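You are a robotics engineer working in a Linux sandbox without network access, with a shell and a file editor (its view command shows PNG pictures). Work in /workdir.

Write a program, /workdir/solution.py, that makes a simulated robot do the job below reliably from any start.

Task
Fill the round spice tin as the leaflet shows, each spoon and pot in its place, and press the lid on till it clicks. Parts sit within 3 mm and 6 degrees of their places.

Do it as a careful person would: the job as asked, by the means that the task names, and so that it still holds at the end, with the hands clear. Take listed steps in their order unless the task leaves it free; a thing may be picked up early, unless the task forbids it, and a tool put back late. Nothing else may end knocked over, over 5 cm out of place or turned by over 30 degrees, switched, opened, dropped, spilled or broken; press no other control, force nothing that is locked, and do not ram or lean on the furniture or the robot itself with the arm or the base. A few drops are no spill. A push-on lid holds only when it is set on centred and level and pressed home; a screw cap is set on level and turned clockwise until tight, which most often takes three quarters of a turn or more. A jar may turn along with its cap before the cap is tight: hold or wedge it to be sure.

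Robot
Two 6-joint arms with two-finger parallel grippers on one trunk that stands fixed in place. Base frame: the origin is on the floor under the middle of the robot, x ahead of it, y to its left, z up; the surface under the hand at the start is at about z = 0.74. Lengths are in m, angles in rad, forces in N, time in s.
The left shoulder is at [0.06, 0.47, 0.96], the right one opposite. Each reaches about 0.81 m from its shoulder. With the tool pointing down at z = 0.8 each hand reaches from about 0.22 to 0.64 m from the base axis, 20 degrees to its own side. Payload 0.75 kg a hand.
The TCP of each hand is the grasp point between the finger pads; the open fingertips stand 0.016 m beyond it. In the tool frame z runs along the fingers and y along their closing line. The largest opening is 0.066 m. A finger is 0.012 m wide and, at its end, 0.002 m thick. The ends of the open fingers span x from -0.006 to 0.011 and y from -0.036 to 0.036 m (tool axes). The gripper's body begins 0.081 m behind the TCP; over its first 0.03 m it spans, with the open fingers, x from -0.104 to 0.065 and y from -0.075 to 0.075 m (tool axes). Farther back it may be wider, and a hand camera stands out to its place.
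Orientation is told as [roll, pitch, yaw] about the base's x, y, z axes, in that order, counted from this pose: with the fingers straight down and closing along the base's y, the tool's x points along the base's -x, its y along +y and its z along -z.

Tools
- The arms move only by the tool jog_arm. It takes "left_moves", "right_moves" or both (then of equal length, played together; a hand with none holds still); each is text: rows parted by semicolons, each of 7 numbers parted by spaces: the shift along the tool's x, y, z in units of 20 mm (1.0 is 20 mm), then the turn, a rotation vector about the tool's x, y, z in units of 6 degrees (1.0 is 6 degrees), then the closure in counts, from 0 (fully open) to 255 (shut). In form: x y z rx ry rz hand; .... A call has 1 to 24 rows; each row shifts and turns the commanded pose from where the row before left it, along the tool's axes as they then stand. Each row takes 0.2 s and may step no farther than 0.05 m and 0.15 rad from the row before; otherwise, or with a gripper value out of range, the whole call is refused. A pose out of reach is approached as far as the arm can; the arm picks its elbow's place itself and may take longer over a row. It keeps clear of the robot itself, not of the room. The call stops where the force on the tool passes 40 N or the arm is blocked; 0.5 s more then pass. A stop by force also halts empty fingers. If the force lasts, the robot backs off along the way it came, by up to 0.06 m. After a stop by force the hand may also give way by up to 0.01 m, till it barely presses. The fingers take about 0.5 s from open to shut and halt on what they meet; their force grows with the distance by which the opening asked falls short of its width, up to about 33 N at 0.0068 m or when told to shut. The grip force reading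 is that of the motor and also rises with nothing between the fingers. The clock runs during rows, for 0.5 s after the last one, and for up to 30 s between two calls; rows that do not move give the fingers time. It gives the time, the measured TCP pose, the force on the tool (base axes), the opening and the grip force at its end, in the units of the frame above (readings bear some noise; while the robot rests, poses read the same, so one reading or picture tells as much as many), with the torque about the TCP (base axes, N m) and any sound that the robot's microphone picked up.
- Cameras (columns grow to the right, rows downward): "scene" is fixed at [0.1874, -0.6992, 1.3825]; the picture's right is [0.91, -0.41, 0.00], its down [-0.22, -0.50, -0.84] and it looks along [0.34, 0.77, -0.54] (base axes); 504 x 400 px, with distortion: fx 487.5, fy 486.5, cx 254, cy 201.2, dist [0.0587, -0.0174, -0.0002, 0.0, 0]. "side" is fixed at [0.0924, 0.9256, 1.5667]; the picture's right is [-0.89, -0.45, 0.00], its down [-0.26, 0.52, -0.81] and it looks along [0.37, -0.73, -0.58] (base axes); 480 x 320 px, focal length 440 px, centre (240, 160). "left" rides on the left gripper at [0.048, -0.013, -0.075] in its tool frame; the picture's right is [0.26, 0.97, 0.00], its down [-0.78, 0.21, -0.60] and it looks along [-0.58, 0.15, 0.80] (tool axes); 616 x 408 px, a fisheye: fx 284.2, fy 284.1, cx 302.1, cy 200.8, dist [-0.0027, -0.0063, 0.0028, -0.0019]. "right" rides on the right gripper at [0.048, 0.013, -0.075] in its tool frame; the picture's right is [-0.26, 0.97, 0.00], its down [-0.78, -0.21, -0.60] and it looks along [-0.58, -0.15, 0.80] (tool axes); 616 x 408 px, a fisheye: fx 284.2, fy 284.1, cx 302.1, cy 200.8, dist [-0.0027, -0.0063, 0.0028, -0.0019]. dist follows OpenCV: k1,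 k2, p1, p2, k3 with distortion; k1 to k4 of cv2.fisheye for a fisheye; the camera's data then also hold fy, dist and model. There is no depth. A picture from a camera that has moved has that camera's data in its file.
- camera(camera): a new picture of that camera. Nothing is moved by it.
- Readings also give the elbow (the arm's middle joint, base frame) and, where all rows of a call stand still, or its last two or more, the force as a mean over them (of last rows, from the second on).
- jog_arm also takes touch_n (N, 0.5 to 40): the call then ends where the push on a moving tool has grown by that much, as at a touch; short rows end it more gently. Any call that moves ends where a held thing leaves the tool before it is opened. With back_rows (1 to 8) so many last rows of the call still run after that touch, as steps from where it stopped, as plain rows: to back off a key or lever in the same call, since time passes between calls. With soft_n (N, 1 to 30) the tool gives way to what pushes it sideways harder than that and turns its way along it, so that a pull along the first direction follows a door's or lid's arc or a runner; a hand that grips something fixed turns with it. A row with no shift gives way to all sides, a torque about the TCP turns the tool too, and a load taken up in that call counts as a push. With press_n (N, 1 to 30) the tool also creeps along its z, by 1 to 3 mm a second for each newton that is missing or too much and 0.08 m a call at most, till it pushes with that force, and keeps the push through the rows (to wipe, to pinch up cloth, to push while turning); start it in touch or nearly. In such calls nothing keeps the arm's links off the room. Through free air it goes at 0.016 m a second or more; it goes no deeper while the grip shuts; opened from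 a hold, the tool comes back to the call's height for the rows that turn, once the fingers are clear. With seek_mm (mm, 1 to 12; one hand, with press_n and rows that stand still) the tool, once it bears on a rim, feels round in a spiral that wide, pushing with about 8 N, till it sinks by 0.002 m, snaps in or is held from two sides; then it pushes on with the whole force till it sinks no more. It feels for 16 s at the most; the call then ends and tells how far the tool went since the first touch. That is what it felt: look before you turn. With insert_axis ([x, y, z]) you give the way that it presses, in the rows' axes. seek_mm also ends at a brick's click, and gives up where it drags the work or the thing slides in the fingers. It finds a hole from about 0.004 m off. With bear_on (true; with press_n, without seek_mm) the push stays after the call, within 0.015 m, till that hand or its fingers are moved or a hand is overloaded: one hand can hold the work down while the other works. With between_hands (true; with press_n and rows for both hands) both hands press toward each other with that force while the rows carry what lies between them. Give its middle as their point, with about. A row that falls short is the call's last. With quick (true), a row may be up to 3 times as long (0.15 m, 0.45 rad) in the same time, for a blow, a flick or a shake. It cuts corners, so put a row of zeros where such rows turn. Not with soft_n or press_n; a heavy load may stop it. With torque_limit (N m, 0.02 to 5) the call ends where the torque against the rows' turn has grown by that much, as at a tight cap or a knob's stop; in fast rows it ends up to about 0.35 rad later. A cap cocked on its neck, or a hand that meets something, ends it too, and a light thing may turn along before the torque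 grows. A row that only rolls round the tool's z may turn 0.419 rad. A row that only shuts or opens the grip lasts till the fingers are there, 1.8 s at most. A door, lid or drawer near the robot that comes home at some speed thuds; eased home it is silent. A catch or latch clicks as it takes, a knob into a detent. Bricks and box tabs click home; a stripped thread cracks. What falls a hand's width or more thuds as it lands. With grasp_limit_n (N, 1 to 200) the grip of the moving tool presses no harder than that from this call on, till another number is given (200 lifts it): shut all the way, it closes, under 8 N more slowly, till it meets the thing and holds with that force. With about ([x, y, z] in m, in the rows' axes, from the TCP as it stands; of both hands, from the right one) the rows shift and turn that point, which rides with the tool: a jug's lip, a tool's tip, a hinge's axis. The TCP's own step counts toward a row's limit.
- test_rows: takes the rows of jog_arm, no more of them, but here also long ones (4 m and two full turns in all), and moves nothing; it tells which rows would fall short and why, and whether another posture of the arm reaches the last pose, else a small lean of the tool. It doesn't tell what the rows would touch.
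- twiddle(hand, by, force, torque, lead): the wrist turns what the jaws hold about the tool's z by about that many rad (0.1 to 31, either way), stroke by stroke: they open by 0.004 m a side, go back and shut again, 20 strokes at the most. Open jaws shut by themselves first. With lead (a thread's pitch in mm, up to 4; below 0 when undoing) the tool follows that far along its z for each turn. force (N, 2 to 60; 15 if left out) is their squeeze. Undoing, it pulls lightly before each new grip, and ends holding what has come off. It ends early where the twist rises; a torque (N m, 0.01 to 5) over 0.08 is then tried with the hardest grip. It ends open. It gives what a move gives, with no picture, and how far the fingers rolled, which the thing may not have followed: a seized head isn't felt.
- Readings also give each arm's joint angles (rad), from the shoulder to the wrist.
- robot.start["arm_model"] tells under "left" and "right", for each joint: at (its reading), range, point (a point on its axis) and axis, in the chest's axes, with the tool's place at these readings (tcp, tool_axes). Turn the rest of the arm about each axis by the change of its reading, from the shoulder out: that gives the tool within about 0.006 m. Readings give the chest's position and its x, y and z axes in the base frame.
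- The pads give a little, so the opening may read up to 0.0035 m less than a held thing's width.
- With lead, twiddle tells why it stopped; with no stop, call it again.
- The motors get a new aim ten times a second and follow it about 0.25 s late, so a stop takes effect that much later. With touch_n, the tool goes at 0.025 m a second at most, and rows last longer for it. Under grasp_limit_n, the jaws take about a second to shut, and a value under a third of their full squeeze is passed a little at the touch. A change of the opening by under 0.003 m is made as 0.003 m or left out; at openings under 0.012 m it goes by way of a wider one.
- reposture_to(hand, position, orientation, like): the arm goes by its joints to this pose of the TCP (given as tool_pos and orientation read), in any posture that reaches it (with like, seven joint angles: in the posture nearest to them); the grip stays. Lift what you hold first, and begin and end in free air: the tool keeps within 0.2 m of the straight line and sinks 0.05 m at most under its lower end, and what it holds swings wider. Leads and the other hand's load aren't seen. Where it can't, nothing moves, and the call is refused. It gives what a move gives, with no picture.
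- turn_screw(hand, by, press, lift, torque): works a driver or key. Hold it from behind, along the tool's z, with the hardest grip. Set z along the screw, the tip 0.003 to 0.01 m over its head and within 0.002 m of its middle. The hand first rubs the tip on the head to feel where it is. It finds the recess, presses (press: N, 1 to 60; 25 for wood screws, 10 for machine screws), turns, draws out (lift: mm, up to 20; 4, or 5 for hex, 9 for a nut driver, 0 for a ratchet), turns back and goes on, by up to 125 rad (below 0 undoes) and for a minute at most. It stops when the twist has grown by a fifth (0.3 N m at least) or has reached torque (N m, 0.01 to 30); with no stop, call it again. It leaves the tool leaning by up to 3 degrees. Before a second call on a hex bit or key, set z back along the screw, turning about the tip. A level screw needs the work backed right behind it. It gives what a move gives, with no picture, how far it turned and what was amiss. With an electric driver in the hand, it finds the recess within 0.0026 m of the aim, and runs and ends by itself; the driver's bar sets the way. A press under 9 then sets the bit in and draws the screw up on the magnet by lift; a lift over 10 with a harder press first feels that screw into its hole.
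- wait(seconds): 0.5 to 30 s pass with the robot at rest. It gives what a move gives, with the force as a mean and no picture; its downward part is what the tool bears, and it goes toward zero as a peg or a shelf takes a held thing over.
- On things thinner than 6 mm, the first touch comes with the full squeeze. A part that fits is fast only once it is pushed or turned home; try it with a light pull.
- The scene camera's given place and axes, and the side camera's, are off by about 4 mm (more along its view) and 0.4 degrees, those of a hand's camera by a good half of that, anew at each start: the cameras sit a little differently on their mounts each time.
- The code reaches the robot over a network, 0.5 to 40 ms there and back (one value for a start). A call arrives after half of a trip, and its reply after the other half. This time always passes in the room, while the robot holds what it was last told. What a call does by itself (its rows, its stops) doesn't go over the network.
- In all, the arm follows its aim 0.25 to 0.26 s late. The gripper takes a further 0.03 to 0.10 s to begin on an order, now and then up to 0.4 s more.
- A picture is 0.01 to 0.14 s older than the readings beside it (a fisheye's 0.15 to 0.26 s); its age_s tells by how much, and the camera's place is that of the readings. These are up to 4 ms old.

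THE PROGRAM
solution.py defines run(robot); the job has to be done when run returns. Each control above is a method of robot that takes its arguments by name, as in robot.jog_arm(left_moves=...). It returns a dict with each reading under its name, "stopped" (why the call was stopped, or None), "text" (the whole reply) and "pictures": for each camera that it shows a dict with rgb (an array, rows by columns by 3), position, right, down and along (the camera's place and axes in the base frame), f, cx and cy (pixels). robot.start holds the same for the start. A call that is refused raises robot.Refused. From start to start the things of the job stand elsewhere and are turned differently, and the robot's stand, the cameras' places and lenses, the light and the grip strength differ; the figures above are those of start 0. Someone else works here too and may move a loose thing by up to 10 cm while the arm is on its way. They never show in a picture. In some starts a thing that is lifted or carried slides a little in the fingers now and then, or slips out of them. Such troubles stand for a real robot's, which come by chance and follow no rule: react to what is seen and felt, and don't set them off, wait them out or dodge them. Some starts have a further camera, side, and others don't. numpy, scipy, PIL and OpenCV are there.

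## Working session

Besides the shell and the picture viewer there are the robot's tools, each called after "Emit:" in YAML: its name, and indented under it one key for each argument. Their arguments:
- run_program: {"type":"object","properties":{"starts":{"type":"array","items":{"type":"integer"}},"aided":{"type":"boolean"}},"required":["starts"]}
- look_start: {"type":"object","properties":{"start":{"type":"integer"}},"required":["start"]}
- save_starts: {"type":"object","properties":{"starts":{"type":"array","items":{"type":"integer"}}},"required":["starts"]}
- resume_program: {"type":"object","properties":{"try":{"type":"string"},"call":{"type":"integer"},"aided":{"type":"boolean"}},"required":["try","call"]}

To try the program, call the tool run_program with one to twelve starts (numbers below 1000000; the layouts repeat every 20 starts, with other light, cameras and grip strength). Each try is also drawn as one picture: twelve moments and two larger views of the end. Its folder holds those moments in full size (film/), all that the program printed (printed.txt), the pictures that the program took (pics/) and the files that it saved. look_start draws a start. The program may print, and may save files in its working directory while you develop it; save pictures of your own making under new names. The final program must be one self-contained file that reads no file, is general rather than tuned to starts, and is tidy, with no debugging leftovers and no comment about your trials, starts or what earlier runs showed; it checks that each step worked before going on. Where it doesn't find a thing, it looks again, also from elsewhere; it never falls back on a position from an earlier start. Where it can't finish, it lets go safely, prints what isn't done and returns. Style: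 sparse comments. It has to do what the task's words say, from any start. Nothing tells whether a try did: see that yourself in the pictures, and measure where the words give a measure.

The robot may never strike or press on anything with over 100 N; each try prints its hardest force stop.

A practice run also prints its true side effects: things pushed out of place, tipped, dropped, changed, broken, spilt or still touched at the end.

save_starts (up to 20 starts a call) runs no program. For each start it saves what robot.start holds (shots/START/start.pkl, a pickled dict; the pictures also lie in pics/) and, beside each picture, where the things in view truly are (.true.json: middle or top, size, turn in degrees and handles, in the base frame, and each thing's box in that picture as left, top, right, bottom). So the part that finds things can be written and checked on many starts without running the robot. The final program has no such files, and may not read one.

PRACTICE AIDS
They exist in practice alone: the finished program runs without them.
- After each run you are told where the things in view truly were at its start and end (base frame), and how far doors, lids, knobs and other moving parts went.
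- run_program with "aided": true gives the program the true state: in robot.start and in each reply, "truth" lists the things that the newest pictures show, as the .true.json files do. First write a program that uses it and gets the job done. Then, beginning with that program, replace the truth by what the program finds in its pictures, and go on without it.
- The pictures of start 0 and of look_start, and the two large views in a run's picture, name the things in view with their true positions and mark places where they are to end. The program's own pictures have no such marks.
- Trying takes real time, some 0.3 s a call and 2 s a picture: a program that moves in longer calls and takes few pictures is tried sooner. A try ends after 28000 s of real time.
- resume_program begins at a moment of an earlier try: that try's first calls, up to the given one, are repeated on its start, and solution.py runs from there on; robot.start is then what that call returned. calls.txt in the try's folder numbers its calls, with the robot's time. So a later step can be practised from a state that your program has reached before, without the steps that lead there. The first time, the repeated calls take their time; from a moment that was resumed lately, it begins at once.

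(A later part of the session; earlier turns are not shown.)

```bash
cd /workdir && cat src/e_things.py src/f_plan.py
```

```text
# ---------------------------------------------------------------- pots, spoons and lid

# How far a fit may shift and turn: a standing thing, a seated one, and a held one (along the fingers' lean, their closing line and up).
STANDING = np.array([0.006, 0.006, 0.0012, 0.02, 0.02, 0.5])
SEATED = np.array([0.001, 0.001, 0.001, 0.06, 0.06, 0.3])
HELD = np.array([0.002, 0.001, 0.003, 0.05, 0.12, 0.08])
STEP = 0.0012


class Thing:
    """Its frame lies under its middle, z up; place is that frame's goal in the tin.

    solids are cylinders (x, y, radius, top), the first of them opaque. entry is the height over its goal at which it
    begins to go in, drop the one at which it is let go. likeness maps, over a plane, how much each spot looks like the thing's place.
    """

    round = True
    pad, best_tilt = np.array([0.004, 0, 0.005]), 0

    def __init__(self, name, place):
        self.name, self.place = name, place
        self.pose, self.seated = None, False

    @property
    def grip_point(self):
        return self.grip_height * UP

    def starts(self, view, pose, seated):
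        return [pose]

    def likeliest(self, view, pose):
        """The pose shifted to the spot nearby that looks most like the thing's."""
        score = self.likeness(view, frame(pose[:3, 3]), 12 * STEP)[0]
        return frame(grid(frame(pose[:3, 3]), 12 * STEP, STEP).reshape(-1, 3)[score.argmax()], pose[:3, :3])

    def spin(self, azimuth):
        """How far fingers that close from this azimuth turn the thing."""
        return 0

    def grip_cost(self, azimuth, tilt):
        return 0.6 * (tilt - self.best_tilt) ** 2

    def grip(self, azimuth, tilt):
        """The hand's pose in the thing's frame."""
        return hand_pose(self.grip_point, azimuth, tilt) @ frame(-self.pad)

    def gripped(self, tool, opening):
        """The thing's pose once the fingers have closed on it."""
        return self.pose

    def turn_cost(self, turn):
        return 0 if self.round or abs(wrap(turn)) < 0.01 else 1 + 0.5 * abs(wrap(turn))

    def best(self, fits, **kw):
        best = max(fits, key=lambda f: f.merit * (f.count > self.least_count))
        note('fit', name=self.name, T=best.pose, share=best.share, count=best.count, n=len(fits), **kw)
        return best if best.share > self.least_share and best.count > self.least_count else None

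    def fit(self, views, pose, seated=False):
        """The thing standing near this pose, or None."""
        spread, pivot = (STANDING, self.grip_point) if self.round else (SEATED if seated else SEATED * [6, 6, 1, 1, 1, 1.6], np.zeros(3))
        return self.best([Fit(views, self.outline(T), T, spread, self.reaches, pivot) for T in self.starts(views[0], pose, seated)], v=views[0], w=views[-1], guess=pose, seated=seated)

    def fit_held(self, views, pose, free):
        """The thing in the fingers of the first view, or None; it may have slid and swung."""
        axes, at = rot(azimuth_of(views[0].tool) * UP), frame(self.grip_point)
        starts = [nudged(pose @ at, np.r_[slide * UP + shift * axes[:, 0], swing * axes[:, 1]]) @ inv(at)
                  for swing in rad([0, 8, -8]) for slide in (0, -0.004, 0.004) for shift in (0, -0.003, 0.003)]
        return self.best([Fit(views, self.outline(T), T, HELD, self.reaches, self.grip_point, axes) for T in starts], v=views[0], guess=pose)

    @staticmethod
    def assign(things, spots, views):
        """A pose or None for each of these things of one kind; the first gets the one that stands farthest to a side."""
        found, thing = [], things[0]
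        for _, T in spots[:len(things) + 3]:
            nearest = sorted(views, key=lambda view: norm(view.eye - T[:3, 3]) + (not view.sees(apply(T, [thing.grip_point]))[0]))
            fits = sorted(filter(None, (thing.fit([view], T) for view in nearest[:3])), key=lambda f: -f.merit)
            if fits:
                found.append((sum(f.merit for f in fits), upright(np.r_[fits[0].pose[:2, 3], T[2, 3]], yaw_of(fits[0].pose))))
        poses = [pose for _, pose in sorted(found, key=lambda item: -item[0])[:len(things)]]
        return sorted(poses, key=lambda T: -abs(T[1, 3])) + [None] * len(things)

    def sits(self, tin):
        miss = gap(tin @ self.place @ frame(self.grip_point / 2), self.pose @ frame(self.grip_point / 2))
        note('sits', name=self.name, miss=miss)
        return norm(miss[:2]) < 0.003 and abs(miss[2]) < 0.003 and norm(miss[3:5]) < rad(3.5) and (self.round or abs(miss[5]) < rad(4))


class Pot(Thing):
    solids = [(0, 0, 0.0253, 0.054)]
    width, thickness, release, grip_height, entry, drop = 0.0506, 0.0506, 0.057, 0.046, RING_HEIGHT - FLOOR, 0.001
    reaches, least_share, least_count, least_likeness = (7, 4, 3, 2), 0.45, 30, 0.9

    def __init__(self, name, ring, tint):
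        super().__init__(name + " pot", frame(RINGS[ring] + FLOOR * UP))
        self.ring, self.tint = ring, np.array(tint)

    @staticmethod
    def tint_at(view, pose):
        """Logarithms of red over green, blue over green and green of the spice."""
        points = apply(pose, np.vstack([circle(0.054 * UP, r, 16)[0] for r in (0.004, 0.008, 0.012, 0.016)]))
        colour = np.median(view.sample(view.project(points))[view.sees(points)], 0)
        r, g, b = np.log((colour + 10) / (view.white + 10))
        return np.array([r - g, b - g, g])

    def unlike(self, tint):
        return norm((tint - self.tint) / [0.08 + 0.1 * abs(self.tint[0]), 0.07 + 0.3 * abs(self.tint[1]), 0.25])

    @staticmethod
    def assign(things, spots, views):
        costs = np.full((len(things), len(spots) + len(things)), 4.0)
        for j, (score, T) in enumerate(spots):
            top = T[:3, 3] + 0.054 * UP
            tints = [Pot.tint_at(view, T) for view in views
                     if unit(view.eye - top)[2] > 0.6 and view.sees(circle(top, 0.02, 12)[0]).mean() > 0.5]
            costs[:, j] = [pot.unlike(np.median(tints, 0)) + 4 * max(1.3 - score, 0) if tints else 9 for pot in things]
        note('costs', costs=costs, spots=spots)
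        return [spots[j][1] if j < len(spots) else None for j in linear_sum_assignment(costs)[1]]

    def outline(self, pose):
        return lambda eye: [(*part, any_edge) for part in (
            circle(CAP_HEIGHT * UP, WINDOW_RADIUS, 40), circle(CAP_HEIGHT * UP, CAP_RADIUS, 40),
            arc(eye, CAP_RADIUS, 0.0461, True), flanks(eye, CAP_RADIUS, np.linspace(0.016, 0.052, 7)))]

    def likeness(self, view, T, half):
        rgb, seen = view.plan(T @ frame(CAP_HEIGHT * UP), half + 24 * STEP, STEP)
        score = roundness(rgb, seen, WINDOW_RADIUS / STEP, 0.8) + roundness(rgb, seen, CAP_RADIUS / STEP, 0.8)
        return score[24:-24, 24:-24], cv2.blur(seen.astype(np.float32), (43, 43))[24:-24, 24:-24] > 0.75

    def starts(self, view, pose, seated):
        best = self.likeliest(view, pose)
        return [pose, best] + [shifted(best, d) for d in 0.003 * heading(rad(np.arange(0, 360, 60)))]


class Spoon(Thing):
    """Its bowl is wide along x and opens toward -y."""

    round = False
    solids = [(0, 0, 0.005, 0.062), (-0.006, -0.0008, 0.004, 0.059), (0.006, -0.0008, 0.004, 0.059)]
    pad, best_tilt = np.array([0.0033, 0, 0.001]), rad(28)
    width, thickness, release, grip_height, entry, drop = 0.02, 0.009, 0.027, 0.051, SOCKET_HEIGHT - FLOOR, 0.002
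    reaches, least_share, least_count, least_likeness = (14, 8, 4, 2, 2), 0.4, 15, 0.15

    def __init__(self, socket):
        super().__init__("spoon", frame(SOCKETS[socket] + FLOOR * UP))

    def starts(self, view, pose, seated):
        spots = [pose] if seated else [pose, self.likeliest(view, pose)]
        return [T @ upright(np.zeros(3), turn) for T in spots for turn in rad(np.arange(0, 360, 45))]

    @staticmethod
    def by_edges(azimuth):
        return abs(np.cos(azimuth)) < np.cos(rad(55))

    def spin(self, azimuth):
        return 0 if self.by_edges(azimuth) else wrap(2 * azimuth) / 2

    def grip_cost(self, azimuth, tilt):
        return super().grip_cost(azimuth, tilt) + self.by_edges(azimuth) * (1.5 + 4 * np.cos(azimuth) ** 2)

    def grip(self, azimuth, tilt):
        roll = 0 if self.by_edges(azimuth) else np.sign(np.cos(azimuth)) * TOE_IN
        return hand_pose(self.grip_point, azimuth, tilt) @ frame(R=rot([roll, 0, 0])) @ frame(-self.pad)

    def gripped(self, tool, opening):
        """The bowl's rim comes to lie flat on a finger, unless the fingers have caught it by its edges."""
        if opening > self.thickness + 0.003:
            return self.pose
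        face = tool[:3, :3] @ [0, np.sign(self.pose[:3, 1] @ tool[:3, 1]) * np.cos(TOE_IN), -np.sin(TOE_IN)]
        stem = unit(self.pose[:3, 2] - face * (self.pose[:3, 2] @ face))
        return frame(apply(self.pose, self.grip_point), np.c_[np.cross(face, stem), face, stem]) @ frame(-self.grip_point)

    @staticmethod
    def stem(eye, low, high):
        z = np.arange(max(low, 0.002), high, 0.002)
        parts = [flanks(eye, np.interp(z, [0.027, 0.039], [0.0033, 0.00225]), z)] + [arc(eye, 0.003, 0, True, 16)] * int(low <= 0)
        return [np.vstack(part) for part in zip(*parts)]

    def outline(self, pose):
        centre, axes = np.array([0, -0.0033, 0.051]), np.array([0.00965, 0.0077, 0.00965])

        def edges(eye):
            points, along = self.stem(eye, TABLE + 0.026 - pose[2, 3] if lean_of(pose) < 0.5 else 0, 0.039)
            e, d = (eye - centre) / axes, unit((points - eye) / axes)
            clear = norm(e - (d @ e)[:, None] * d, axis=1) > 1.1
            return [(*shell(eye, centre, axes), leaves_brass), (points[clear], along[clear], leaves_brass)]
        return edges

    def fit_held(self, views, pose, free):
        """By the stem alone, since the fingers hide the bowl; its end counts only while it hangs free."""
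        axes, at = rot(azimuth_of(views[0].tool) * UP), frame(self.grip_point)
        low, spread = (0, HELD) if free else (0.016, HELD * [1, 1, 0.1, 1, 1, 1])
        starts = [nudged(pose @ at, np.r_[slide * UP, swing * axes[:, 1]]) @ inv(at)
                  for swing in rad([0, 8, -8, 16, -16]) for slide in ([0, -0.005] if free else [0])]
        return self.best([Fit(views, lambda eye: [(*self.stem(eye, low, 0.037), leaves_brass)], T, spread, self.reaches, self.grip_point, axes)
                          for T in starts], v=views[0], w=views[-1], guess=pose, low=low)

    def likeness(self, view, T, half):
        rgb, seen = view.plan(T @ frame(self.grip_point), half, STEP)
        disc = cv2.getStructuringElement(cv2.MORPH_ELLIPSE, (21, 21))
        spots = cv2.morphologyEx(brass(rgb).clip(0).astype(np.float32), cv2.MORPH_TOPHAT, disc)
        return cv2.GaussianBlur(spots, (0, 0), 2.5), cv2.erode(seen.astype(np.uint8), disc) > 0


class Lid(Thing):
    solids = [(0, 0, 0.014, 0.064), (0, 0, 0.1035, 0.039)]
    width, thickness, release, grip_height, entry, drop = 0.0276, 0.0276, 0.045, 0.056, 0.012, 0.002
    reaches, least_share, least_count, least_likeness = (12, 7, 4, 2, 2), 0.4, 50, 0.5

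    def __init__(self):
        super().__init__("lid", frame(0.0345 * UP))

    def outline(self, pose):
        return self.edges

    @staticmethod
    def edges(eye):
        return [(*circle(0.039 * UP, 0.1027, 120), any_edge), (*circle(0.0045 * UP, 0.1035, 120), dark_line),
                (*flanks(eye, 0.0138, np.linspace(0.052, 0.061, 5)), any_edge),
                (*arc(eye, 0.0109, 0.039, True, 24), any_edge), (*arc(eye, 0.0134, 0.064, False, 24), any_edge)]

    def likeness(self, view, T, half):
        plans = [view.plan(T @ frame(z * UP), half, STEP) for z in (0.0045, 0.039)]
        score = sum(roundness(rgb, seen, 0.103 / STEP, 1.5) for rgb, seen in plans)
        return score, cv2.blur(plans[0][1].astype(np.float32), (171, 171)) > 0.55


def leaflet():
    """The parts in the leaflet's order."""
    return [Spoon(1), Spoon(0), Pot("salt", 0, (0.02, 0, 0.47)),
            Pot("cardamom", 3, (-0.21, -0.5, 0.03)), Pot("turmeric", 2, (0.27, -0.85, 0.15)), Pot("chilli", 1, (0.84, -0.12, -0.55)),
            Pot("coriander", 6, (0.14, -0.29, 0.17)), Pot("pepper", 5, (0.03, -0.04, -0.62)), Pot("cumin", 4, (0.26, -0.26, -0.44)), Lid()]


def spots_of(thing, views, count):
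    """Where the views agree on a thing like this, standing on the table: (likeness, pose), best first."""
    area, half = frame([0.54, 0, TABLE + 0.008 * isinstance(thing, Spoon)]), 330 * STEP
    points, total, weight = grid(area, half, STEP), 0, 0
    for view in views:
        score, seen = thing.likeness(view, area, half)
        steep = seen & (norm(points[..., :2] - view.eye[:2], axis=-1) < 1.3 * (view.eye[2] - TABLE - 0.05))
        total = total + steep * cv2.dilate(score, np.ones((5, 5), np.uint8))
        weight = weight + steep
    score = cv2.GaussianBlur((total / (weight + 0.5)).astype(np.float32), (0, 0), 1.5)
    return [(score[s], frame(points[s])) for s in peaks(score - thing.least_likeness, 15, count)]


# ---------------------------------------------------------------- choosing a grip

GAPE = 0.01
TILTS, AZIMUTHS = rad(np.arange(0, 64, 4)), rad(np.arange(0, 360, 10))
Plan = collections.namedtuple("Plan", "merit arm start")


def box(xs, ys, zs):
    return np.stack(np.meshgrid(xs, ys, zs), -1).reshape(-1, 3)


def hand_points(opening):
    """The outside of fingers, rail, camera and body in the tool's frame."""
    fingers = [box(np.linspace(-0.0004 - 0.36 * d, 0.0097 + 0.16 * d, 3), side * (opening / 2 + np.array([0, 0.002 + 0.5 * d])), [0.0153 - d])
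               for d in (0, 0.005, 0.01, 0.015, 0.02, 0.028, 0.036, 0.046, 0.058, 0.07) for side in (1, -1)]
    across = np.linspace(-1, 1, 5)
    return np.vstack(fingers + [box([-0.022, 0.022], np.linspace(-0.075, 0.075, 9), [-0.07, -0.105]),
                                box([0.04, 0.065], 0.03 * across, [-0.072, -0.086, -0.1]),
                                box([-0.104, -0.08, -0.055], 0.045 * across, [-0.093, -0.125]),
                                box([-0.045, 0.045], 0.04 * across, [-0.12, -0.15, -0.18, -0.21])])


class Scene:
    """What the hand has to keep clear of. Beyond the ground that the job's things stand on, anything may stand."""

    def __init__(self, tin, things, ground):
        self.solids = [(inv(tin), TIN_RADIUS - 0.002, TIN_RADIUS, TIN_HEIGHT + 0.003), (inv(tin), -1, TIN_RADIUS, SOCKET_HEIGHT)]
        self.solids += [(inv(thing.pose @ frame([x, y, 0])), -1, radius, top)
                        for thing in things if thing.pose is not None for x, y, radius, top in thing.solids]
        hull = cv2.convexHull(np.array(ground, np.float32)[:, :2].copy())[:, 0]
        self.normals = unit((np.roll(hull, -1, 0) - hull) @ [[0, -1], [1, 0]])
        self.bounds = (self.normals * hull).sum(1)

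    def clearance(self, points):
        least = points[:, 2].min() - TABLE
        for back, inner, outer, top in self.solids:
            p = apply(back, points)
            r = np.hypot(p[:, 0], p[:, 1])
            least = min(least, np.max([r - outer, inner - r, p[:, 2] - top, -p[:, 2]], 0).min())
        return least

    def trespass(self, points):
        outside = (points[:, :2] @ self.normals.T - self.bounds).max(1)
        return np.minimum(outside, TABLE + 0.16 - points[:, 2]).clip(0).max()

    def merit(self, arm, T, hand):
        slack = min(arm.slack(T), arm.slack(shifted(T, 0.035 * UP)))
        if slack < 0.012:
            return -np.inf
        points = apply(T, hand)
        clearance = self.clearance(points)
        if clearance < -0.002:
            return -np.inf
        aside = abs(wrap(azimuth_of(T) - arm.bearing(T[:3, 3])))
        return (-np.exp(-clearance / 0.004) * 3 - np.exp(-slack / 0.04) * 3.5 - self.trespass(points) / 0.03
                - 0.05 * aside - 3 * max(aside - rad(110), 0))


def azimuth_of(T):
    return np.arctan2(-T[0, 1], T[1, 1])


def tilt_of(T):
    return np.arctan2(T[:3, 2] @ heading(azimuth_of(T)), -T[2, 2])


def carry_path(arm, start, end, height):
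    """From over the start to over the end, in an arc about the shoulder."""
    ends = []
    for T in (arm.raised(start, height), arm.raised(end, height)):
        bearing = arm.bearing(T[:3, 3])
        ends.append([bearing, norm(T[:2, 3] - arm.shoulder[:2]), T[2, 3], wrap(azimuth_of(T) - bearing), tilt_of(T)])
    return [arm.raised(hand_pose(np.r_[arm.shoulder[:2], z] + reach * heading(bearing), bearing + aside, tilt), z)
            for bearing, reach, z, aside, tilt in np.linspace(*ends, 9)]


def passable(arm, path):
    return min(arm.slack(T) for T in path) > 0 and np.abs(np.diff([arm.joints_for(T) for T in path], axis=0)).max() < 0.7


def best_grip(arms, scene, thing, goal):
    """The arm and the grip that suit both the thing's place and the goal."""
    wide, narrow = hand_points(thing.width + GAPE), hand_points(thing.release)
    release, options = shifted(goal, thing.drop * UP), []
    for arm in arms:
        for tilt in TILTS:
            grips = [(azimuth, thing.grip(azimuth, tilt)) for azimuth in AZIMUTHS]
            here = [(scene.merit(arm, thing.pose @ grip, wide) - thing.grip_cost(a, tilt), a - thing.spin(a), thing.pose @ grip) for a, grip in grips]
            here = [option for option in here if option[0] > -np.inf]
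            there = [(scene.merit(arm, release @ grip, narrow), b, release @ grip) for b, grip in grips if here]
            options += [(first + second - thing.turn_cost(b - a), arm, start, end)
                        for first, a, start in here for second, b, end in there if second > -np.inf]
    for merit, arm, start, end in sorted(options, key=lambda option: -option[0])[:300]:
        if passable(arm, carry_path(arm, start, end, start[2, 3] + 0.08)):
            note('plan', name=thing.name, h=arm.name, merit=merit, start=start, end=end)
            return Plan(merit, arm, start)
    return None


def best_turn(arm, scene, thing, held, goal):
    """The held thing's turn about its axis, from the goal's, that suits the hand best."""
    hand, options = hand_points(thing.release), []
    for turn in AZIMUTHS:
        T = goal @ upright(thing.drop * UP, turn) @ inv(held)
        options.append((scene.merit(arm, T, hand) - thing.turn_cost(turn), turn, T))
    for merit, turn, T in sorted(options, key=lambda option: -option[0]):
        if merit > -np.inf and passable(arm, carry_path(arm, arm.pose, T, T[2, 3] + 0.08)):
            note('msg', text='turn %.0f merit %.1f az %.0f' % (deg(turn), merit, deg(azimuth_of(T))))
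            return turn
    raise Trouble("the %s's place is out of reach" % thing.name)


def hand_for(arm, held, goal, usual):
    """The hand's pose that has the held thing's foot at the goal, as upright as the reach allows."""
    turn = gap(usual, goal @ inv(held))[3:]
    for share in (1, 0.7, 0.4, 0):
        R = rot(share * turn) @ usual[:3, :3]
        T = frame(goal[:3, 3] - R @ held[:3, 3], R)
        if arm.slack(T) > min(0.05, arm.slack(usual) - 0.015):
            return T
    raise Trouble("the place is out of reach")


def arm_points(arm, q):
    elbow, wrist, _ = arm.links(q)
    return np.vstack([apply(arm.pose_at(q), hand_points(arm.opening)), np.linspace(elbow, wrist, 8)])


def best_watch(arm, other, tin, point):
    """A pose that shows a point in the tin across the other hand's line of sight, or None."""
    busy, options = arm_points(other, other.q), []
    for way, aside, reach in itertools.product(AZIMUTHS, rad([0, -40, 40, -80, 80]), (0.17, 0.2, 0.23)):
        eye = point + reach * (1.2 * UP - heading(way))
        T = hand_pose(np.zeros(3), way + aside, np.arctan2(np.cos(aside), 1.2) - rad(10))
        T = shifted(T, eye - (T @ arm.mount)[:3, 3])
        across = abs(np.sin(way - azimuth_of(other.pose)))
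        if (across > 0.5 and arm.slack(T) > 0.03 and norm(T[:2, 3]) > 0.27 and abs(wrap(way + aside - arm.bearing(eye))) < rad(115)
                and over_wall(apply(inv(tin), [point]), apply(inv(tin), eye))[0] and cdist(np.linspace(point, eye, 20), busy).min() > 0.018):
            options.append((across - 4 * reach - 0.1 * abs(aside), T))
    for _, T in sorted(options, key=lambda option: -option[0]):
        if all(cdist(arm_points(arm, q), busy).min() > 0.06 for q in np.linspace(arm.joints_for(T), arm.q, 6)):
            return T
    return None
```

```bash
cd /workdir && cat src/g_job.py ex8.py
```

```text
# ---------------------------------------------------------------- the job

FREE_HEIGHT, CLEAR_HEIGHT, HOVER = TABLE + 0.21, TABLE + 0.085, 0.045
# Calibration views: azimuth from the shoulder's bearing, tilt, distance, bearing in the picture (degrees, m).
SIGHTS = [(0, 0, 0.21, 18), (0, 30, 0.2, 18), (45, 28, 0.22, 15), (75, 0, 0.24, 26), (0, -15, 0.22, 20), (0, 10, 0.33, 28),
          (-75, 0, 0.24, 26), (-45, 28, 0.22, 15), (0, 42, 0.22, 15), (-30, 8, 0.27, 33), (30, 8, 0.27, 33),
          (35, 50, 0.21, 8), (-35, 50, 0.21, 8)]
# Spots that a survey looks at, for the left hand and mirrored for the right.
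SURVEY = [(0.34, 0.13), (0.36, -0.04), (0.52, -0.02), (0.5, 0.13), (0.67, 0.11)]


def parking(arm):
    side = np.sign(arm.shoulder[1])
    return hand_pose([0.33, 0.33 * side, TABLE + 0.3], -0.5 * side)


class Job:
    """load is the thing in the working hand, held its pose in that tool's frame, source the hand's pose where it was taken."""

    def __init__(self, robot):
        self.robot = robot
        self.left, self.right = self.arms = [Arm(robot, name) for name in ("left", "right")]
        self.things = leaflet()
        self.lid = self.things[-1]
        self.tin, self.ground = None, []
        self.working = self.watching = None
        self.load = self.held = self.source = None

    # moving

    def travel(self, arm, T):
        way = [arm.raised(U, FREE_HEIGHT) for U in (arm.pose, T) if U[2, 3] < FREE_HEIGHT - 0.02]
        arm.swing(*way, T)

    def park(self, arm):
        self.travel(arm, parking(arm))
        self.working = None

    def go(self, arm, T):
        if self.working not in (None, arm):
            self.park(self.working)
        self.working = arm
        self.travel(arm, T)

    def watch(self, point):
        """Brings the idle hand's camera to bear on the point, if it can."""
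        idle = self.left if self.working is self.right else self.right
        T = best_watch(idle, self.working, self.tin, point)
        if T is not None:
            self.watching = idle
            idle.swing(T)

    def end_watch(self):
        if self.watching:
            self.watching.swing(parking(self.watching))
            self.watching = None

    def wake(self):
        for arm in self.arms:
            arm.anchor(shifted(arm.read, 0.02 * UP))
            self.park(arm)

    def look_at(self, arm, point, distance=0.27, aside=0.0, least_tilt=0):
        """A view of the point from as steep as the arm can."""
        for tilt in rad(np.arange(least_tilt, 45, 5)):
            T = arm.viewpoint(point, arm.bearing(point) + aside, tilt, distance)
            if arm.slack(T) > 0.03:
                self.go(arm, T)
                return arm.look()
        return None

    # seeing

    def search_tin(self):
        for x, y in ((0.42, -0.1), (0.35, -0.24), (0.42, 0.05), (0.58, -0.15)):
            point = np.array([x, y, TABLE])
            view = self.look_at(self.right, point, 0.33)
            fit = view and find_tin(view, point)
            if fit:
                return upright(np.r_[fit.pose[:2, 3], TABLE], yaw_of(fit.pose))
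        raise Trouble("the tin was not found")

    def calibrate(self):
        """Learns each arm's reading errors from views of the empty tin."""
        tin = self.search_tin()
        middle = tin[:3, 3] + RING_HEIGHT * UP
        sights, tints = [], []
        for arm in (self.right, self.left):
            views, colours = [], []
            for azimuth, tilt, distance, bearing in SIGHTS:
                T = arm.viewpoint(middle, arm.bearing(middle) + rad(azimuth), rad(tilt), distance, rad(bearing))
                if arm.slack(T) > 0.02:
                    arm.swing(T) if views else self.go(arm, T)
                    views.append(arm.look())
            arm.mount = fit_mount(views)
            for view in views:
                view.mount = arm.mount
                fit = find_tin(view, middle, 0.16)
                note('cal', h=arm.name, v=view, T=fit and fit.pose, w=fit and fit.weight, share=fit and fit.share)
                if fit:
                    fit.pose = turned_like(fit.pose, tin)
                    sights.append((arm, view, fit))
                    tints.append(socket_tints(view, fit.pose))
                    colours.append(floor_colour(view, fit.pose))
            if len(colours) < 4:
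                raise Trouble("the %s hand had too few views of the tin" % arm.name)
            arm.white = np.median(colours, 0)
        tin, misses = fit_errors(self.arms, sights, tin)
        tints = np.nanmedian(tints, 0)
        self.tin = sixth_turn(tin, np.minimum(tints, np.roll(tints, -1)).argmax())
        self.ground += list(circle(self.tin[:3, 3], TIN_RADIUS, 16)[0])
        note('calib', tin=self.tin, misses=misses, tints=tints, errors=[a.errors for a in self.arms])

    def survey(self):
        """Finds everything that is not yet in its place."""
        views = []
        for arm in sorted(self.arms, key=lambda arm: arm is not self.working):
            views += [self.look_at(arm, np.array([x, y * np.sign(arm.shoulder[1]), TABLE + 0.04])) for x, y in SURVEY]
        views = [view for view in views if view]
        for v in views: note('survey', v=v)
        loose = [thing for thing in self.things if not self.placed(thing)]
        taken = [thing.pose[:2, 3] for thing in self.things if self.placed(thing)] + list(apply(self.tin, SOCKETS)[:, :2])
        for kind in (Spoon, Pot, Lid):
            things = [thing for thing in loose if isinstance(thing, kind)]
            if not things:
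                continue
            spots = [(score, T) for score, T in spots_of(things[0], views, 14) if all(norm(T[:2, 3] - p) > 0.015 for p in taken)]
            for thing, pose in zip(things, kind.assign(things, spots, views)):
                thing.pose, thing.seated = pose, False
                if pose is not None:
                    self.ground += list(circle(pose[:3, 3], thing.solids[0][2] + 0.005, 16)[0])
        note('found', poses={t.name + str(i): t.pose for i, t in enumerate(self.things)})

    def filled_outline(self, eye):
        """The edges of the tin and of the pots in it."""
        edges = tin_outline(eye) + socket_outline(eye)
        for pot in self.things:
            if pot.seated and isinstance(pot, Pot):
                T = inv(self.tin) @ pot.pose
                edges += [(apply(T, points), along @ T[:3, :3].T, response) for points, along, response in pot.outline(T)(eye)[:2]]
        return edges

    def screened(self, view, but=None):
        """The view, told what stands in the way."""
        if self.load:
            self.load.pose = self.working.pose @ self.held
        view.screens = [(thing.pose[:3, 3], thing.solids[0][2] + 0.001, thing.solids[0][3])
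                        for thing in self.things if thing.pose is not None and thing is not but]
        return view

    def fit_tin(self, view):
        fit = Fit([self.screened(view)], self.filled_outline, self.tin, [0.003, 0.003, 0.002, 0.01, 0.01, 0.02], (8, 5, 3, 2, 2))
        note('tin', v=view, T=fit.pose, share=fit.share, count=fit.count)
        return fit

    def see_tin(self, view):
        """The tin as this view has it."""
        fit = self.fit_tin(view)
        if fit.seen < 30:
            return self.tin
        if fit.share < 0.35:
            raise Trouble("the tin is not where it was")
        self.note_tin(fit.pose)
        return fit.pose

    def note_tin(self, T):
        """The tin stands here, and what is in it has gone along."""
        T = upright(np.r_[T[:2, 3], TABLE], yaw_of(T))
        for thing in self.things:
            if thing.pose is not None and thing is not self.load and norm((thing.pose - self.tin)[:2, 3]) < TIN_RADIUS:
                thing.pose = T @ inv(self.tin) @ thing.pose
        self.tin = T

    def refind_tin(self, arm):
        last, filled = self.tin, [pot.ring for pot in self.things if isinstance(pot, Pot) and pot.seated]
        for offset in (0, *0.07 * heading(rad([0, 120, 240]))):
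            view = self.look_at(arm, last[:3, 3] + offset, 0.3)
            for T in [last] + tin_spots(view, last[:3, 3], 0.26, yaw_of(last), filled) if view else []:
                self.note_tin(T)
                fit = self.fit_tin(view)
                if fit.share > 0.5 and fit.count > 100:
                    self.note_tin(fit.pose)
                    self.ground += list(circle(self.tin[:3, 3], TIN_RADIUS, 16)[0])
                    return view
        self.note_tin(last)
        raise Trouble("the tin was not found")

    def sight_of_tin(self, arm, T):
        """T steepened and drawn back until the camera has half of the tin in view."""
        ahead = heading(azimuth_of(T))
        steep = hand_pose(T[:3, 3], azimuth_of(T), min(tilt_of(T), rad(38)))
        to_tin = self.tin[:3, 3] + RING_HEIGHT * UP - (steep @ arm.mount)[:3, 3]
        back = max(-to_tin[2] * np.tan(tilt_of(steep)) - to_tin @ ahead, 0)
        return max((shifted(steep, -d * ahead) for d in back + np.array([0, -0.02, 0.02, -0.04, 0.04, 0.07])),
                   key=lambda U: min(arm.slack(U), 0.03))

    def aligned(self, views, thing):
        """The tin's pose in the first view. The other views are made to agree with it, and all are screened for the thing."""
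        tins = [self.see_tin(view) for view in views]
        for view, tin in zip(views, tins):
            self.screened(view, thing).tool = tins[0] @ inv(tin) @ view.tool
        return tins[0]

    def see_standing(self, views, thing):
        """Updates the thing's pose. Returns its grip point."""
        fit = thing.fit([self.screened(view, thing) for view in views], thing.pose)
        if not fit:
            thing.pose = None
            raise Trouble("the %s is not where it was" % thing.name)
        thing.pose = fit.pose
        return apply(thing.pose, thing.grip_point)

    def see_seated(self, views, thing):
        """Updates the pose of a thing in its place, and whether it sits well. Returns where its grip point should be."""
        tin = self.aligned(views, thing)
        fit = thing.fit(views, upright((tin @ thing.place)[:3, 3], yaw_of(thing.pose)), seated=True)
        if not fit:
            thing.pose, thing.seated = None, False
            raise Trouble("the %s is not in its place" % thing.name)
        thing.pose = fit.pose
        thing.seated = thing.sits(tin)
        return apply(tin @ thing.place, thing.grip_point)

    def see_held(self, free=True):
        """Updates how the load lies in the hand. Returns the tin's pose."""
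        views = [arm.look() for arm in (self.working, self.watching) if arm]
        self.check_grip()
        tin = self.aligned(views, self.load)
        fit = self.load.fit_held(views, views[0].tool @ self.held, free)
        if fit:
            self.held = inv(views[0].tool) @ fit.pose
        elif free:
            raise Trouble("the %s was not seen in the hand" % self.load.name)
        return tin

    def inspect(self, things):
        """Sees from three sides whether these things sit in their places."""
        point = np.mean([apply(self.tin @ thing.place, thing.grip_point) for thing in things], 0)
        arm = min(self.arms, key=lambda arm: norm(point - arm.shoulder))
        views = [self.look_at(arm, point, 0.165 + 0.005 * len(things), aside, 10) for aside in rad([-60, 60, 0])]
        views = [view for view in reversed(views) if view]
        if not views:
            raise Trouble("the tin is out of reach")
        for thing in things:
            self.see_seated(views, thing)

    # handling

    def placed(self, thing):
        return thing.pose is not None and thing is not self.load and norm((self.tin @ thing.place - thing.pose)[:3, 3]) < 0.008

    def scene(self, *but):
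        return Scene(self.tin, [thing for thing in self.things if thing not in but], self.ground)

    def check_grip(self):
        if self.working.opening < self.load.thickness - 0.007:
            thing, self.load = self.load, None
            thing.pose = None
            raise Trouble("the %s has slipped out" % thing.name)

    def close_on(self, thing, plan, see, force=200):
        """Grips the thing, whose pose see(views, thing) keeps up to date."""
        def aim(point, height):
            return frame(point + height * UP, plan.start[:3, :3]) @ frame(-thing.pad)

        arm = plan.arm
        arm.closure = closure_for(thing.width + GAPE)
        self.go(arm, shifted(plan.start, HOVER * UP))
        point = see([arm.look()], thing)
        arm.settle(aim(point, 0.035), thing.pad, within=0.001, height=0.004, turn=rad(2))
        arm.slide(point[2] - apply(arm.pose, thing.pad)[2], thing.pad, 0.06)
        point = see([arm.look()], thing)
        arm.settle(aim(point, 0), thing.pad, within=0.001, height=0.003, turn=rad(4))
        arm.grip(0, rows=5 if force > 8 else 12, grasp_limit_n=force)
        thing.seated = False
        held = inv(arm.pose) @ thing.gripped(arm.pose, arm.opening)
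        note('gripped', name=thing.name, opening=arm.opening, held=held)
        if not thing.thickness - 0.007 < arm.opening < thing.width + 0.003:
            raise Trouble("the %s was not gripped" % thing.name)
        self.load, self.source = thing, arm.pose
        self.held = shifted(held, [0, -apply(held, thing.grip_point)[1], 0])

    def let_go(self):
        """Opens and rises."""
        arm, thing = self.working, self.load
        thing.pose = arm.pose @ self.held
        arm.grip(max(thing.release, arm.opening + 0.008), rows=4)
        self.load = None
        arm.slide(0.035, thing.pad, 0.06)

    def draw_rest(self, other):
        """Where the other spoon is hard to reach, draws their rest a little nearer by the spoon in the hand."""
        arm, apart = self.working, (self.load.pose - other.pose)[:3, 3] * [1, 1, 0]
        plan = best_grip(self.arms, self.scene(self.load, other), other, self.tin @ other.place)
        if norm(apart) < 0.08 and (not plan or plan.merit < -8.5):
            arm.slide(0.005, self.held[:3, 3])
            arm.move(shifted(arm.pose, 0.03 * unit(apart)), speed=0.03)
            self.source, other.pose = shifted(self.source, 0.03 * unit(apart)), shifted(other.pose, 0.03 * unit(apart))
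            note('msg', text='drew the rest')

    def put(self):
        """Takes the load to its place, lets go and sees whether it sits."""
        arm, thing = self.working, self.load
        place = thing.place @ upright(np.zeros(3), best_turn(arm, self.scene(thing), thing, self.held, self.tin @ thing.place))
        usual = self.tin @ place @ inv(self.held)

        def aim(height, ahead=0.0):
            return hand_for(arm, self.held, shifted(tin @ place, height * UP + ahead * heading(azimuth_of(usual))), usual)

        def height():
            return (arm.pose @ self.held)[2, 3] - (tin @ place)[2, 3]

        def slide_to(level, speed=0.04, learn=True):
            arm.slide(level - height(), self.held[:3, 3], speed, learn)

        arm.slide(0.025, self.held[:3, 3], 0.06)
        over = arm.raised(usual, CLEAR_HEIGHT + thing.grip_height)
        arm.swing(*carry_path(arm, arm.pose, self.sight_of_tin(arm, over), over[2, 3]))
        tin = self.see_held() if thing.round else self.see_tin(arm.look())
        arm.swing(arm.raised(aim(0), over[2, 3]))
        arm.move(aim(thing.entry + 0.02, 0.003), speed=0.08)
        if not thing.round:
            self.watch(apply(tin @ place, thing.entry * UP))
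        for ahead in (0, 0, -0.002, 0.002, -0.0035, 0.0035):
            tin = self.see_held()
            arm.settle(aim(thing.entry + 0.018, ahead), self.held[:3, 3], within=0.001, height=0.004, turn=rad(1.5))
            slide_to(thing.entry + 0.006)
            arm.settle(aim(thing.entry + 0.006, ahead), self.held[:3, 3], within=0.0006, height=0.003, turn=rad(5))
            slide_to(max(thing.entry - 0.01, thing.drop), 0.025, False)
            tin = self.see_held(free=False)
            mouth = apply(inv(tin @ place) @ arm.pose @ self.held, (thing.entry - height()) * UP)
            note('down', name=thing.name, miss=np.r_[mouth[:2], height()], lean=lean_of(arm.pose @ self.held))
            if height() < thing.entry - 0.005 and norm(mouth[:2]) < 0.0035:
                break
            slide_to(thing.entry + 0.02, learn=False)
        else:
            raise Trouble("the %s did not go in" % thing.name)
        if height() > thing.drop + 0.002:
            slide_to(thing.drop, 0.025, False)
        self.end_watch()
        self.let_go()
        if thing.round:
            self.see_seated([arm.look()], thing)
        else:
            self.inspect([thing])

    def square_up(self, spoon):
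        """Turns and rights a spoon in its socket by closing the fingers flat on its bowl."""
        yaw = yaw_of(spoon.pose) + np.clip(wrap(yaw_of(self.tin) - yaw_of(spoon.pose)), -rad(48), rad(48))
        scene, hand = self.scene(spoon), hand_points(spoon.width + GAPE)
        grips = [(tilt, upright((self.tin @ spoon.place)[:3, 3], yaw) @ spoon.grip(flip, tilt)) for flip in (0, np.pi) for tilt in TILTS]
        plan = max((Plan(scene.merit(arm, T, hand) - 5 * spoon.grip_cost(0, tilt), arm, T) for arm in self.arms for tilt, T in grips),
                   key=lambda plan: plan.merit)
        note('plan', name='square', h=plan.arm.name, merit=plan.merit, start=plan.start, end=plan.start)
        if plan.merit == -np.inf:
            raise Trouble("no grip was found to turn the spoon")
        self.close_on(spoon, plan, self.see_seated, force=5)
        arm, socket = plan.arm, frame((self.see_tin(plan.arm.look()) @ spoon.place)[:3, 3])
        stem = unit(apply(inv(socket) @ arm.pose @ self.held, spoon.grip_point))
        note('msg', text='stem %s' % (deg(stem[:2]).round(1),))
        goal = socket @ frame(R=rot(np.cross(stem, UP))) @ inv(socket) @ arm.pose
        arm.settle(goal, (inv(arm.pose) @ socket)[:3, 3], within=0.0008, height=0.003, turn=rad(1.3))
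        self.let_go()
        self.inspect([spoon])

    def fetch(self, thing):
        if thing.pose is None:
            raise Trouble("the %s was not found" % thing.name)
        plan = best_grip(self.arms, self.scene(thing), thing, self.tin @ thing.place)
        if not plan:
            raise Trouble("no grip was found for the %s" % thing.name)
        self.close_on(thing, plan, self.see_standing)
        for other in self.things:
            if not thing.round and not other.round and other is not thing and other.pose is not None and not self.placed(other):
                self.draw_rest(other)

    def press_lid(self):
        """Presses the knob with the shut fingertips till the lid snaps home."""
        def aim(arm, height):
            top = apply(self.lid.pose, (KNOB_HEIGHT + height) * UP)
            return hand_pose(top, arm.bearing(top)) @ frame(-FINGERTIP)

        arm = max(self.arms, key=lambda arm: min(arm.slack(aim(arm, 0)), 0.15) + 0.01 * (arm is self.working))
        arm.closure = closure_for(MAX_OPENING)
        self.go(arm, aim(arm, 0.04))
        self.see_seated([arm.look()], self.lid)
        if self.lid.seated:
            arm.grip(0, rows=4)
            arm.settle(aim(arm, 0.025), FINGERTIP, within=0.0015, height=0.005, turn=rad(3))
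            arm.slide(aim(arm, 0.004)[2, 3] - arm.pose[2, 3], FINGERTIP)
            arm.press(lambda: self.snapped)
            arm.press(lambda: False, arm.reply[arm.name + "_force"][2] + 3)
            arm.send([arm.joints_of(shifted(arm.read, 0.035 * UP))] * 2)
            self.lid.seated = self.snapped

    def set_back(self):
        """Puts the load down where it was taken from."""
        self.travel(self.working, shifted(self.source, 0.035 * UP))
        self.working.settle(shifted(self.source, 0.03 * UP), self.held[:3, 3], within=0.001, height=0.004, turn=rad(3))
        self.working.slide(self.source[2, 3] + 0.002 - self.working.pose[2, 3], self.held[:3, 3], learn=False)
        self.let_go()

    def come_clear(self):
        """Takes the hands up from whatever they are at."""
        self.end_watch()
        arm = self.working
        if arm and not self.load and arm.closure == closure_for(0) and arm.opening > 0.002:
            arm.grip(arm.opening + 0.012, rows=4)
        if arm and arm.pose[2, 3] < CLEAR_HEIGHT + 0.02:
            arm.slide(0.04, np.zeros(3), learn=False)

    def recover(self, give_up_load):
        self.come_clear()
        if self.load:
            self.check_grip()
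            if give_up_load:
                self.set_back()
        if not self.load:
            for arm in self.arms:
                arm.closure = closure_for(MAX_OPENING)
        self.refind_tin(self.working if self.load else self.right)
        if not self.load:
            self.survey()

    # the whole

    @property
    def snapped(self):
        return any(word in arm.sounds for arm in self.arms for word in ("snap", "click"))

    @property
    def done(self):
        return self.snapped and all(thing.seated for thing in self.things)

    def advance(self):
        """The next step of the leaflet, or a correction."""
        thing = self.load or next((thing for thing in self.things if not thing.seated), None)
        if thing is None:
            return self.press_lid()
        if thing is self.lid and not self.load and not self.placed(thing):
            self.inspect(self.things[:-1])
            thing = next(thing for thing in self.things if not thing.seated)
        if not thing.round and self.placed(thing):
            self.square_up(thing)
        else:
            if not self.load:
                self.fetch(thing)
            self.put()
        print(thing.name[:2] + '-+'[int(thing.seated)], end=' ')

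    def work(self):
        self.wake()
        self.calibrate()
        self.survey()
        troubles, in_a_row = 0, 0
        for _ in range(40):
            if self.done or troubles > 2:
                break
            try:
                if in_a_row:
                    self.recover(in_a_row > 2)
                self.advance()
                in_a_row = 0
            except Trouble as trouble:
                print(trouble, self.robot.n)
                note('msg', text=str(trouble))
                troubles, in_a_row = troubles + 1, in_a_row + 1

    def leave(self):
        self.come_clear()
        if self.load:
            self.set_back()
        if self.working:
            self.park(self.working)


def run(robot):
    robot=Spy(robot); j=Job(robot)
    try: j.work(); j.leave(); print('DONE' if j.done else 'not done', robot.n)
    except Trouble as e: print(e)
    finally: dump()
```

```bash
cd /workdir && cat lv.py cl.py sl.py tm.py ed.py lab.py; ls runs | tail -20; ls runs/023_start2
```

```text
# usage: lv.py run [text from to] | [pic i j k ...]
from lab import *
import lab
lab.note=lambda *a,**k:0
def tru(TR,name,T):
    c=apply(T,[0,0,{'spoon':.031,'lid':.032,'spice tin':.022}.get(name,.027)]); t=[t for t in TR if t['name'].endswith(name)]
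    if not t: return ''
    t=min(t,key=lambda t:norm(c-t['centre'])); return '| err %s yaw %d tilt %d'%((c-t['centre'])*1e3,t['yaw'],t['tilt'])
def txt(L,a=0,b=10**9,calls=False):
    n=0; TR=[]; np.set_printoptions(precision=1)
    for i,e in enumerate(L):
        t=e['tag']
        if t=='call': n=e['n']
        if t=='call' and e['r'].get('truth'): TR=e['r']['truth']
        if not a<=i<b: continue
        P=lambda T:'%s yaw %.0f lean %.1f'%(T[:3,3]*1e3,deg(yaw_of(T)),deg(lean_of(T)))
        if t=='call':
            r=e['r']
            if calls or r.get('stopped') or 'sound' in r.get('text','').lower() or 'hear' in r.get('text',''):
                h='left' if 'left_moves' in e['kw'] else 'right'
                print(i,'#',n,e['name'],h,round(r.get('time',0),1),r.get('stopped'),np.array(r.get(h+'_tool_pos',0))*1e3,np.array(r.get(h+'_force',0)),r.get(h+'_opening'),[r[k] for k in r if 'sound' in k])
        elif t=='fit': print(i,'#',n,'fit',e['name'],'%.2f/%d n%d'%(e['share'],e['count'],e['n']),P(e['T']),'d',(e['T'][:3,3]-e['guess'][:3,3])*1e3,tru(TR,e['name'],e['T']))
        elif t=="tin" and (calls or e["share"]<.5): print(i,'#',n,'tin','%.2f/%d'%(e['share'],e['count']),P(e['T']),tru(TR,'spice tin',e['T']))
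        elif t=='plan': print(i,'#',n,'PLAN',e['name'],e['h'],'merit %.1f tilt %.0f az %.0f -> %.0f'%(e['merit'],deg(np.arccos(-e['start'][2,2])),deg(azimuth_of(e['start'])),deg(azimuth_of(e['end']))))
        elif t=='gripped': print(i,'#',n,'gripped',e['opening'])
        elif t=='down': print(i,'#',n,'down',e['miss']*1e3,'lean %.1f'%deg(e['lean']))
        elif t=='sits': print(i,'#',n,'SITS',e['name'],e['miss'][:3]*1e3,deg(e['miss'][3:]))
        elif t=='calib': print(i,'#',n,'calib',P(e['tin']),np.abs(e['misses']).mean(0))
        elif t=='msg': print(i,'#',n,'MSG',e['text'])
def pic(L,idx,out='v/a.png',cols=3):
    ims=[]
    for i in idx:
        e=L[i]; v=e['v']
        if e['tag']=='fit':
            th=[t for t in leaflet() if t.name==e['name']][0]; T=e['T']
            r={'spoon':(77,51),'lid':(308,204)}.get(th.name,(154,102)); im,d=big(v,v.project(apply(T,th.grip_point*(.65 if th.name=='spoon' else 1))),r,308/r[0],.75); O=th.outline(T)
        else: im,d=big(v,s=1,g=.75); T=e.get('T'); O=tin_outline
        if T is not None:
            for p,_,_ in O(apply(inv(T),v.eye)):
                if len(p): d(v.project(apply(T,p)),(255,0,255),1)
        cv2.putText(im,str(i),(5,20),0,.7,(255,255,0),2); ims.append(im)
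    mont(ims,out,min(cols,len(ims)))
if __name__=='__main__':
    L=load(sys.argv[1]); m=sys.argv[2] if len(sys.argv)>2 else 't'; a=[int(x) for x in sys.argv[3:]]
    if m=='p': pic(L,a)
    else: txt(L,*a,calls=m=='c')
# calls from..to with a thing's truth
from lab import *
np.set_printoptions(precision=0)
L=load(sys.argv[1]); name=sys.argv[2]; a,b=map(int,sys.argv[3:5]); n=0; h="left"
for i,e in enumerate(L):
    if e['tag']=='call': n=e['n']
    if not a<=n<=b: continue
    if e['tag']=='call' and e['name']!='camera':
        r=e['r']; h='left' if 'left_moves' in e['kw'] else 'right' if 'right_moves' in e['kw'] else h
        print(i,'#',n,h[0],len(e['kw'].get(h+'_moves','').split(';')),round(r.get('time',0),1),np.array(r.get(h+'_tool_pos',0))*1e3,'o%.1f'%(1e3*r[h+'_opening']),r.get('heard') or '',(r.get('stopped') or '')[:50],[(*[int(1e3*c) for c in x['centre']],int(x['yaw']),x['tilt']) for x in r.get('truth',[]) if x['name'].endswith(name)])
    elif e['tag']=='msg': print('  MSG',e['text'][:80])
    elif e['tag'] in('fit','tin'): print('  ',i,e['tag'],e.get('name',''),'%.2f/%d'%(e['share'],e['count']),e['T'][:3,3]*1e3)
    elif e['tag'] in('plan','gripped'): print('  ',e['tag'],e['name'])
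# when spoons in sockets change their tilt, and when the tin moves, with the plan in force
from lab import *
for d in sys.argv[1:]:
    L=load(d); print(d); last={}; plan=''; tin0=None; prev=None
    for i,e in enumerate(L):
        if e['tag']=='plan': plan=e['name']+' '+e['h'][0]
        if e['tag']=='gripped': plan+='*'
        if e['tag']=='call' and e['r'].get('truth'):
            r=e['r']; TR=r['truth']; tin=[t for t in TR if t['name']=='spice tin']
            if not tin: continue
            T=upright([*tin[0]['centre'][:2],TABLE],rad(tin[0]['yaw'])); out=''
            if tin0 is not None and norm((T-tin0)[:2,3])>.0025: out+=' tin moved %s'%((T-tin0)[:2,3]*1e3); tin0=T
            if tin0 is None: tin0=T
            for t in TR:
                if t['name']=='spice spoon':
                    p=apply(inv(T),t['centre']); k=norm(SOCKETS[:,:2]-p[:2],axis=1).argmin()
                    if norm(SOCKETS[k,:2]-p[:2])<.006 and p[2]<.038:
                        if abs(last.get(k,-9)-t['tilt'])>=2: out+=' %s tilt %d'%('AB'[k],t['tilt']); last[k]=t['tilt']
            h='left' if 'left_moves' in e['kw'] else 'right'
            if out: print('  ',i,'#',e['n'],plan,h[0],'z%.0f'%(np.array(r.get(h+'_tool_pos',[0,0,0]))[2]*1e3),'o%.0f'%(1e3*r.get(h+'_opening',0)),out)
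from lab import *
L=load(sys.argv[1]); P={}; tp=None
for e in L:
    if e['tag']=='call':
        r=e['r']
        for t in r.get('truth') or []:
            if not any(k in t['name'] for k in sys.argv[2:]): continue
            p=(t['centre'],t['yaw'],t['tilt']); seen=P.setdefault(t['name'],[])
            if not any(norm(np.array(p[0])-q[0])<.0012 and abs(p[1]-q[1])<1.5 for q in seen): seen.append(p); print(e['n'],r['time'],t['name'],p,r.get('left_tool_pos'),r.get('right_tool_pos'))
def sub(f,a,b):
    f='src/'+f; s=open(f).read(); assert s.count(a)==1,(s.count(a),a); open(f,'w').write(s.replace(a,b))
def between(f,a,b,new):
    f='src/'+f; s=open(f).read(); assert s.count(a)==1,(s.count(a),a); i=s.index(a); j=s.index(b,i+1) if b else len(s); open(f,'w').write(s[:i]+new+s[j:])
import pickle, glob, sys, os, numpy as np, cv2
from show import *
np.set_printoptions(precision=2,suppress=True,linewidth=170)
for f in sorted(glob.glob('/workdir/src/[a-z]_*.py')): exec(compile(open(f).read(),f,'exec'))
class U(pickle.Unpickler):
    def find_class(s,m,n):
        if not m.startswith(('numpy','builtins','collections','copyreg')) and n in globals(): return globals()[n]
        return super().find_class(m,n)
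def load(d): return U(open(glob.glob(f'/workdir/runs/{d}/log.pkl')[0],'rb')).load()
def gam(im,g=0.7): return (255*(im/255.)**g).astype(np.uint8)
def load(d):
    L=pickle.load(open(glob.glob(f'/workdir/runs/{d}/log.pkl')[0],'rb'))
    for e in L:
        for k,v in e.items():
            if isinstance(v,dict) and '_view' in v:
                o=View.__new__(View); o.__dict__.update(v); o.soft=cv2.GaussianBlur(o.rgb.astype(np.float32),(0,0),0.7); e[k]=o; fixfree(o)
    return L

def fixfree(o):
    if o.free is None or o.free.ndim==2:
        f=np.zeros(o.rgb.shape[:2],np.uint8); f[4:-4,4:-4]=1; f&=cv2.circle(np.zeros_like(f),tuple(int(c) for c in o.centre),300,1,-1)
        o.free=np.dstack([f]+[o.beside_finger(s) for s in (1,-1)])
def note(*a,**k): pass
class FR:
    def __init__(s,st): s.start=st
def big(v,c=None,r=None,s=3,g=0.7):
    H,W=v.rgb.shape[:2]
    if c is None: x0,y0,x1,y1=0,0,W,H
    else:
        rx,ry=(r,r) if np.isscalar(r) else r
        x0=int(np.clip(c[0]-rx,0,W-2*rx)); y0=int(np.clip(c[1]-ry,0,H-2*ry)); x1,y1=x0+2*rx,y0+2*ry
    im=cv2.resize(gam(v.rgb[y0:y1,x0:x1],g),None,fx=s,fy=s,interpolation=cv2.INTER_CUBIC)
    def dots(px,col=(255,0,0),rr=1):
        for p in np.reshape(px,(-1,2)):
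            if np.abs(p).max()<1e4: cv2.circle(im,tuple(int(round(t*16)) for t in (p-[x0,y0]+.5)*s-.5),int(rr*16),col,-1,cv2.LINE_AA,4)
    return im,dots

def recal(d):
    """redo the calibration of a logged run; its views get poses in the true frame"""
    from truth import truth
    L=load(d); s=int(d.split('start')[1])%20; st=L[0]['r']; arms={h:Arm(FR(st),h) for h in('left','right')}
    tin=[e for e in L if e['tag']=='calib'][0]['tin']; S=[]
    for e in L:
        if e['tag']=='cal':
            a=arms[e['h']]; a.mount=e['v'].mount; f=find_tin(e['v'],tin[:3,3],.16)
            if f: f.pose=turned_like(f.pose,tin); S.append((a,e['v'],f))
    tin,m=fit_errors(list(arms.values()),S,tin); tr={}
    for t in truth(s): tr.setdefault(t['name'],[]).append(t)
    t=tr['spice tin'][0]; T0=upright([*t['centre'][:2],TABLE],rad(t['yaw']))
    for e in L:
        if 'v' in e and 'h' in e: e['v'].tool=T0@inv(tin)@arms[e['h']].pose_at(e['v'].q)
    return L,tr,T0,m
def D9():
    D=pickle.load(open('/workdir/D9.pkl','rb')); out={}
    for s,(V,tr,T0) in D.items():
        W=[]
        for k,h,d in V:
            o=View.__new__(View); o.__dict__.update(d); fixfree(o); W.append((k,h,o))
        out[s]=(W,tr,T0)
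    return out
018_start0
019_start0
020_start0
020_start3
021_start0
021_start1
021_start2
021_start3
022_start0
022_start1
022_start18
022_start9
023_start10
023_start2
023_start3
023_start4
023_start5
023_start6
023_start7
023_start8
calls.txt
film
film.png
log.pkl
pics
printed.txt
solution.py
```

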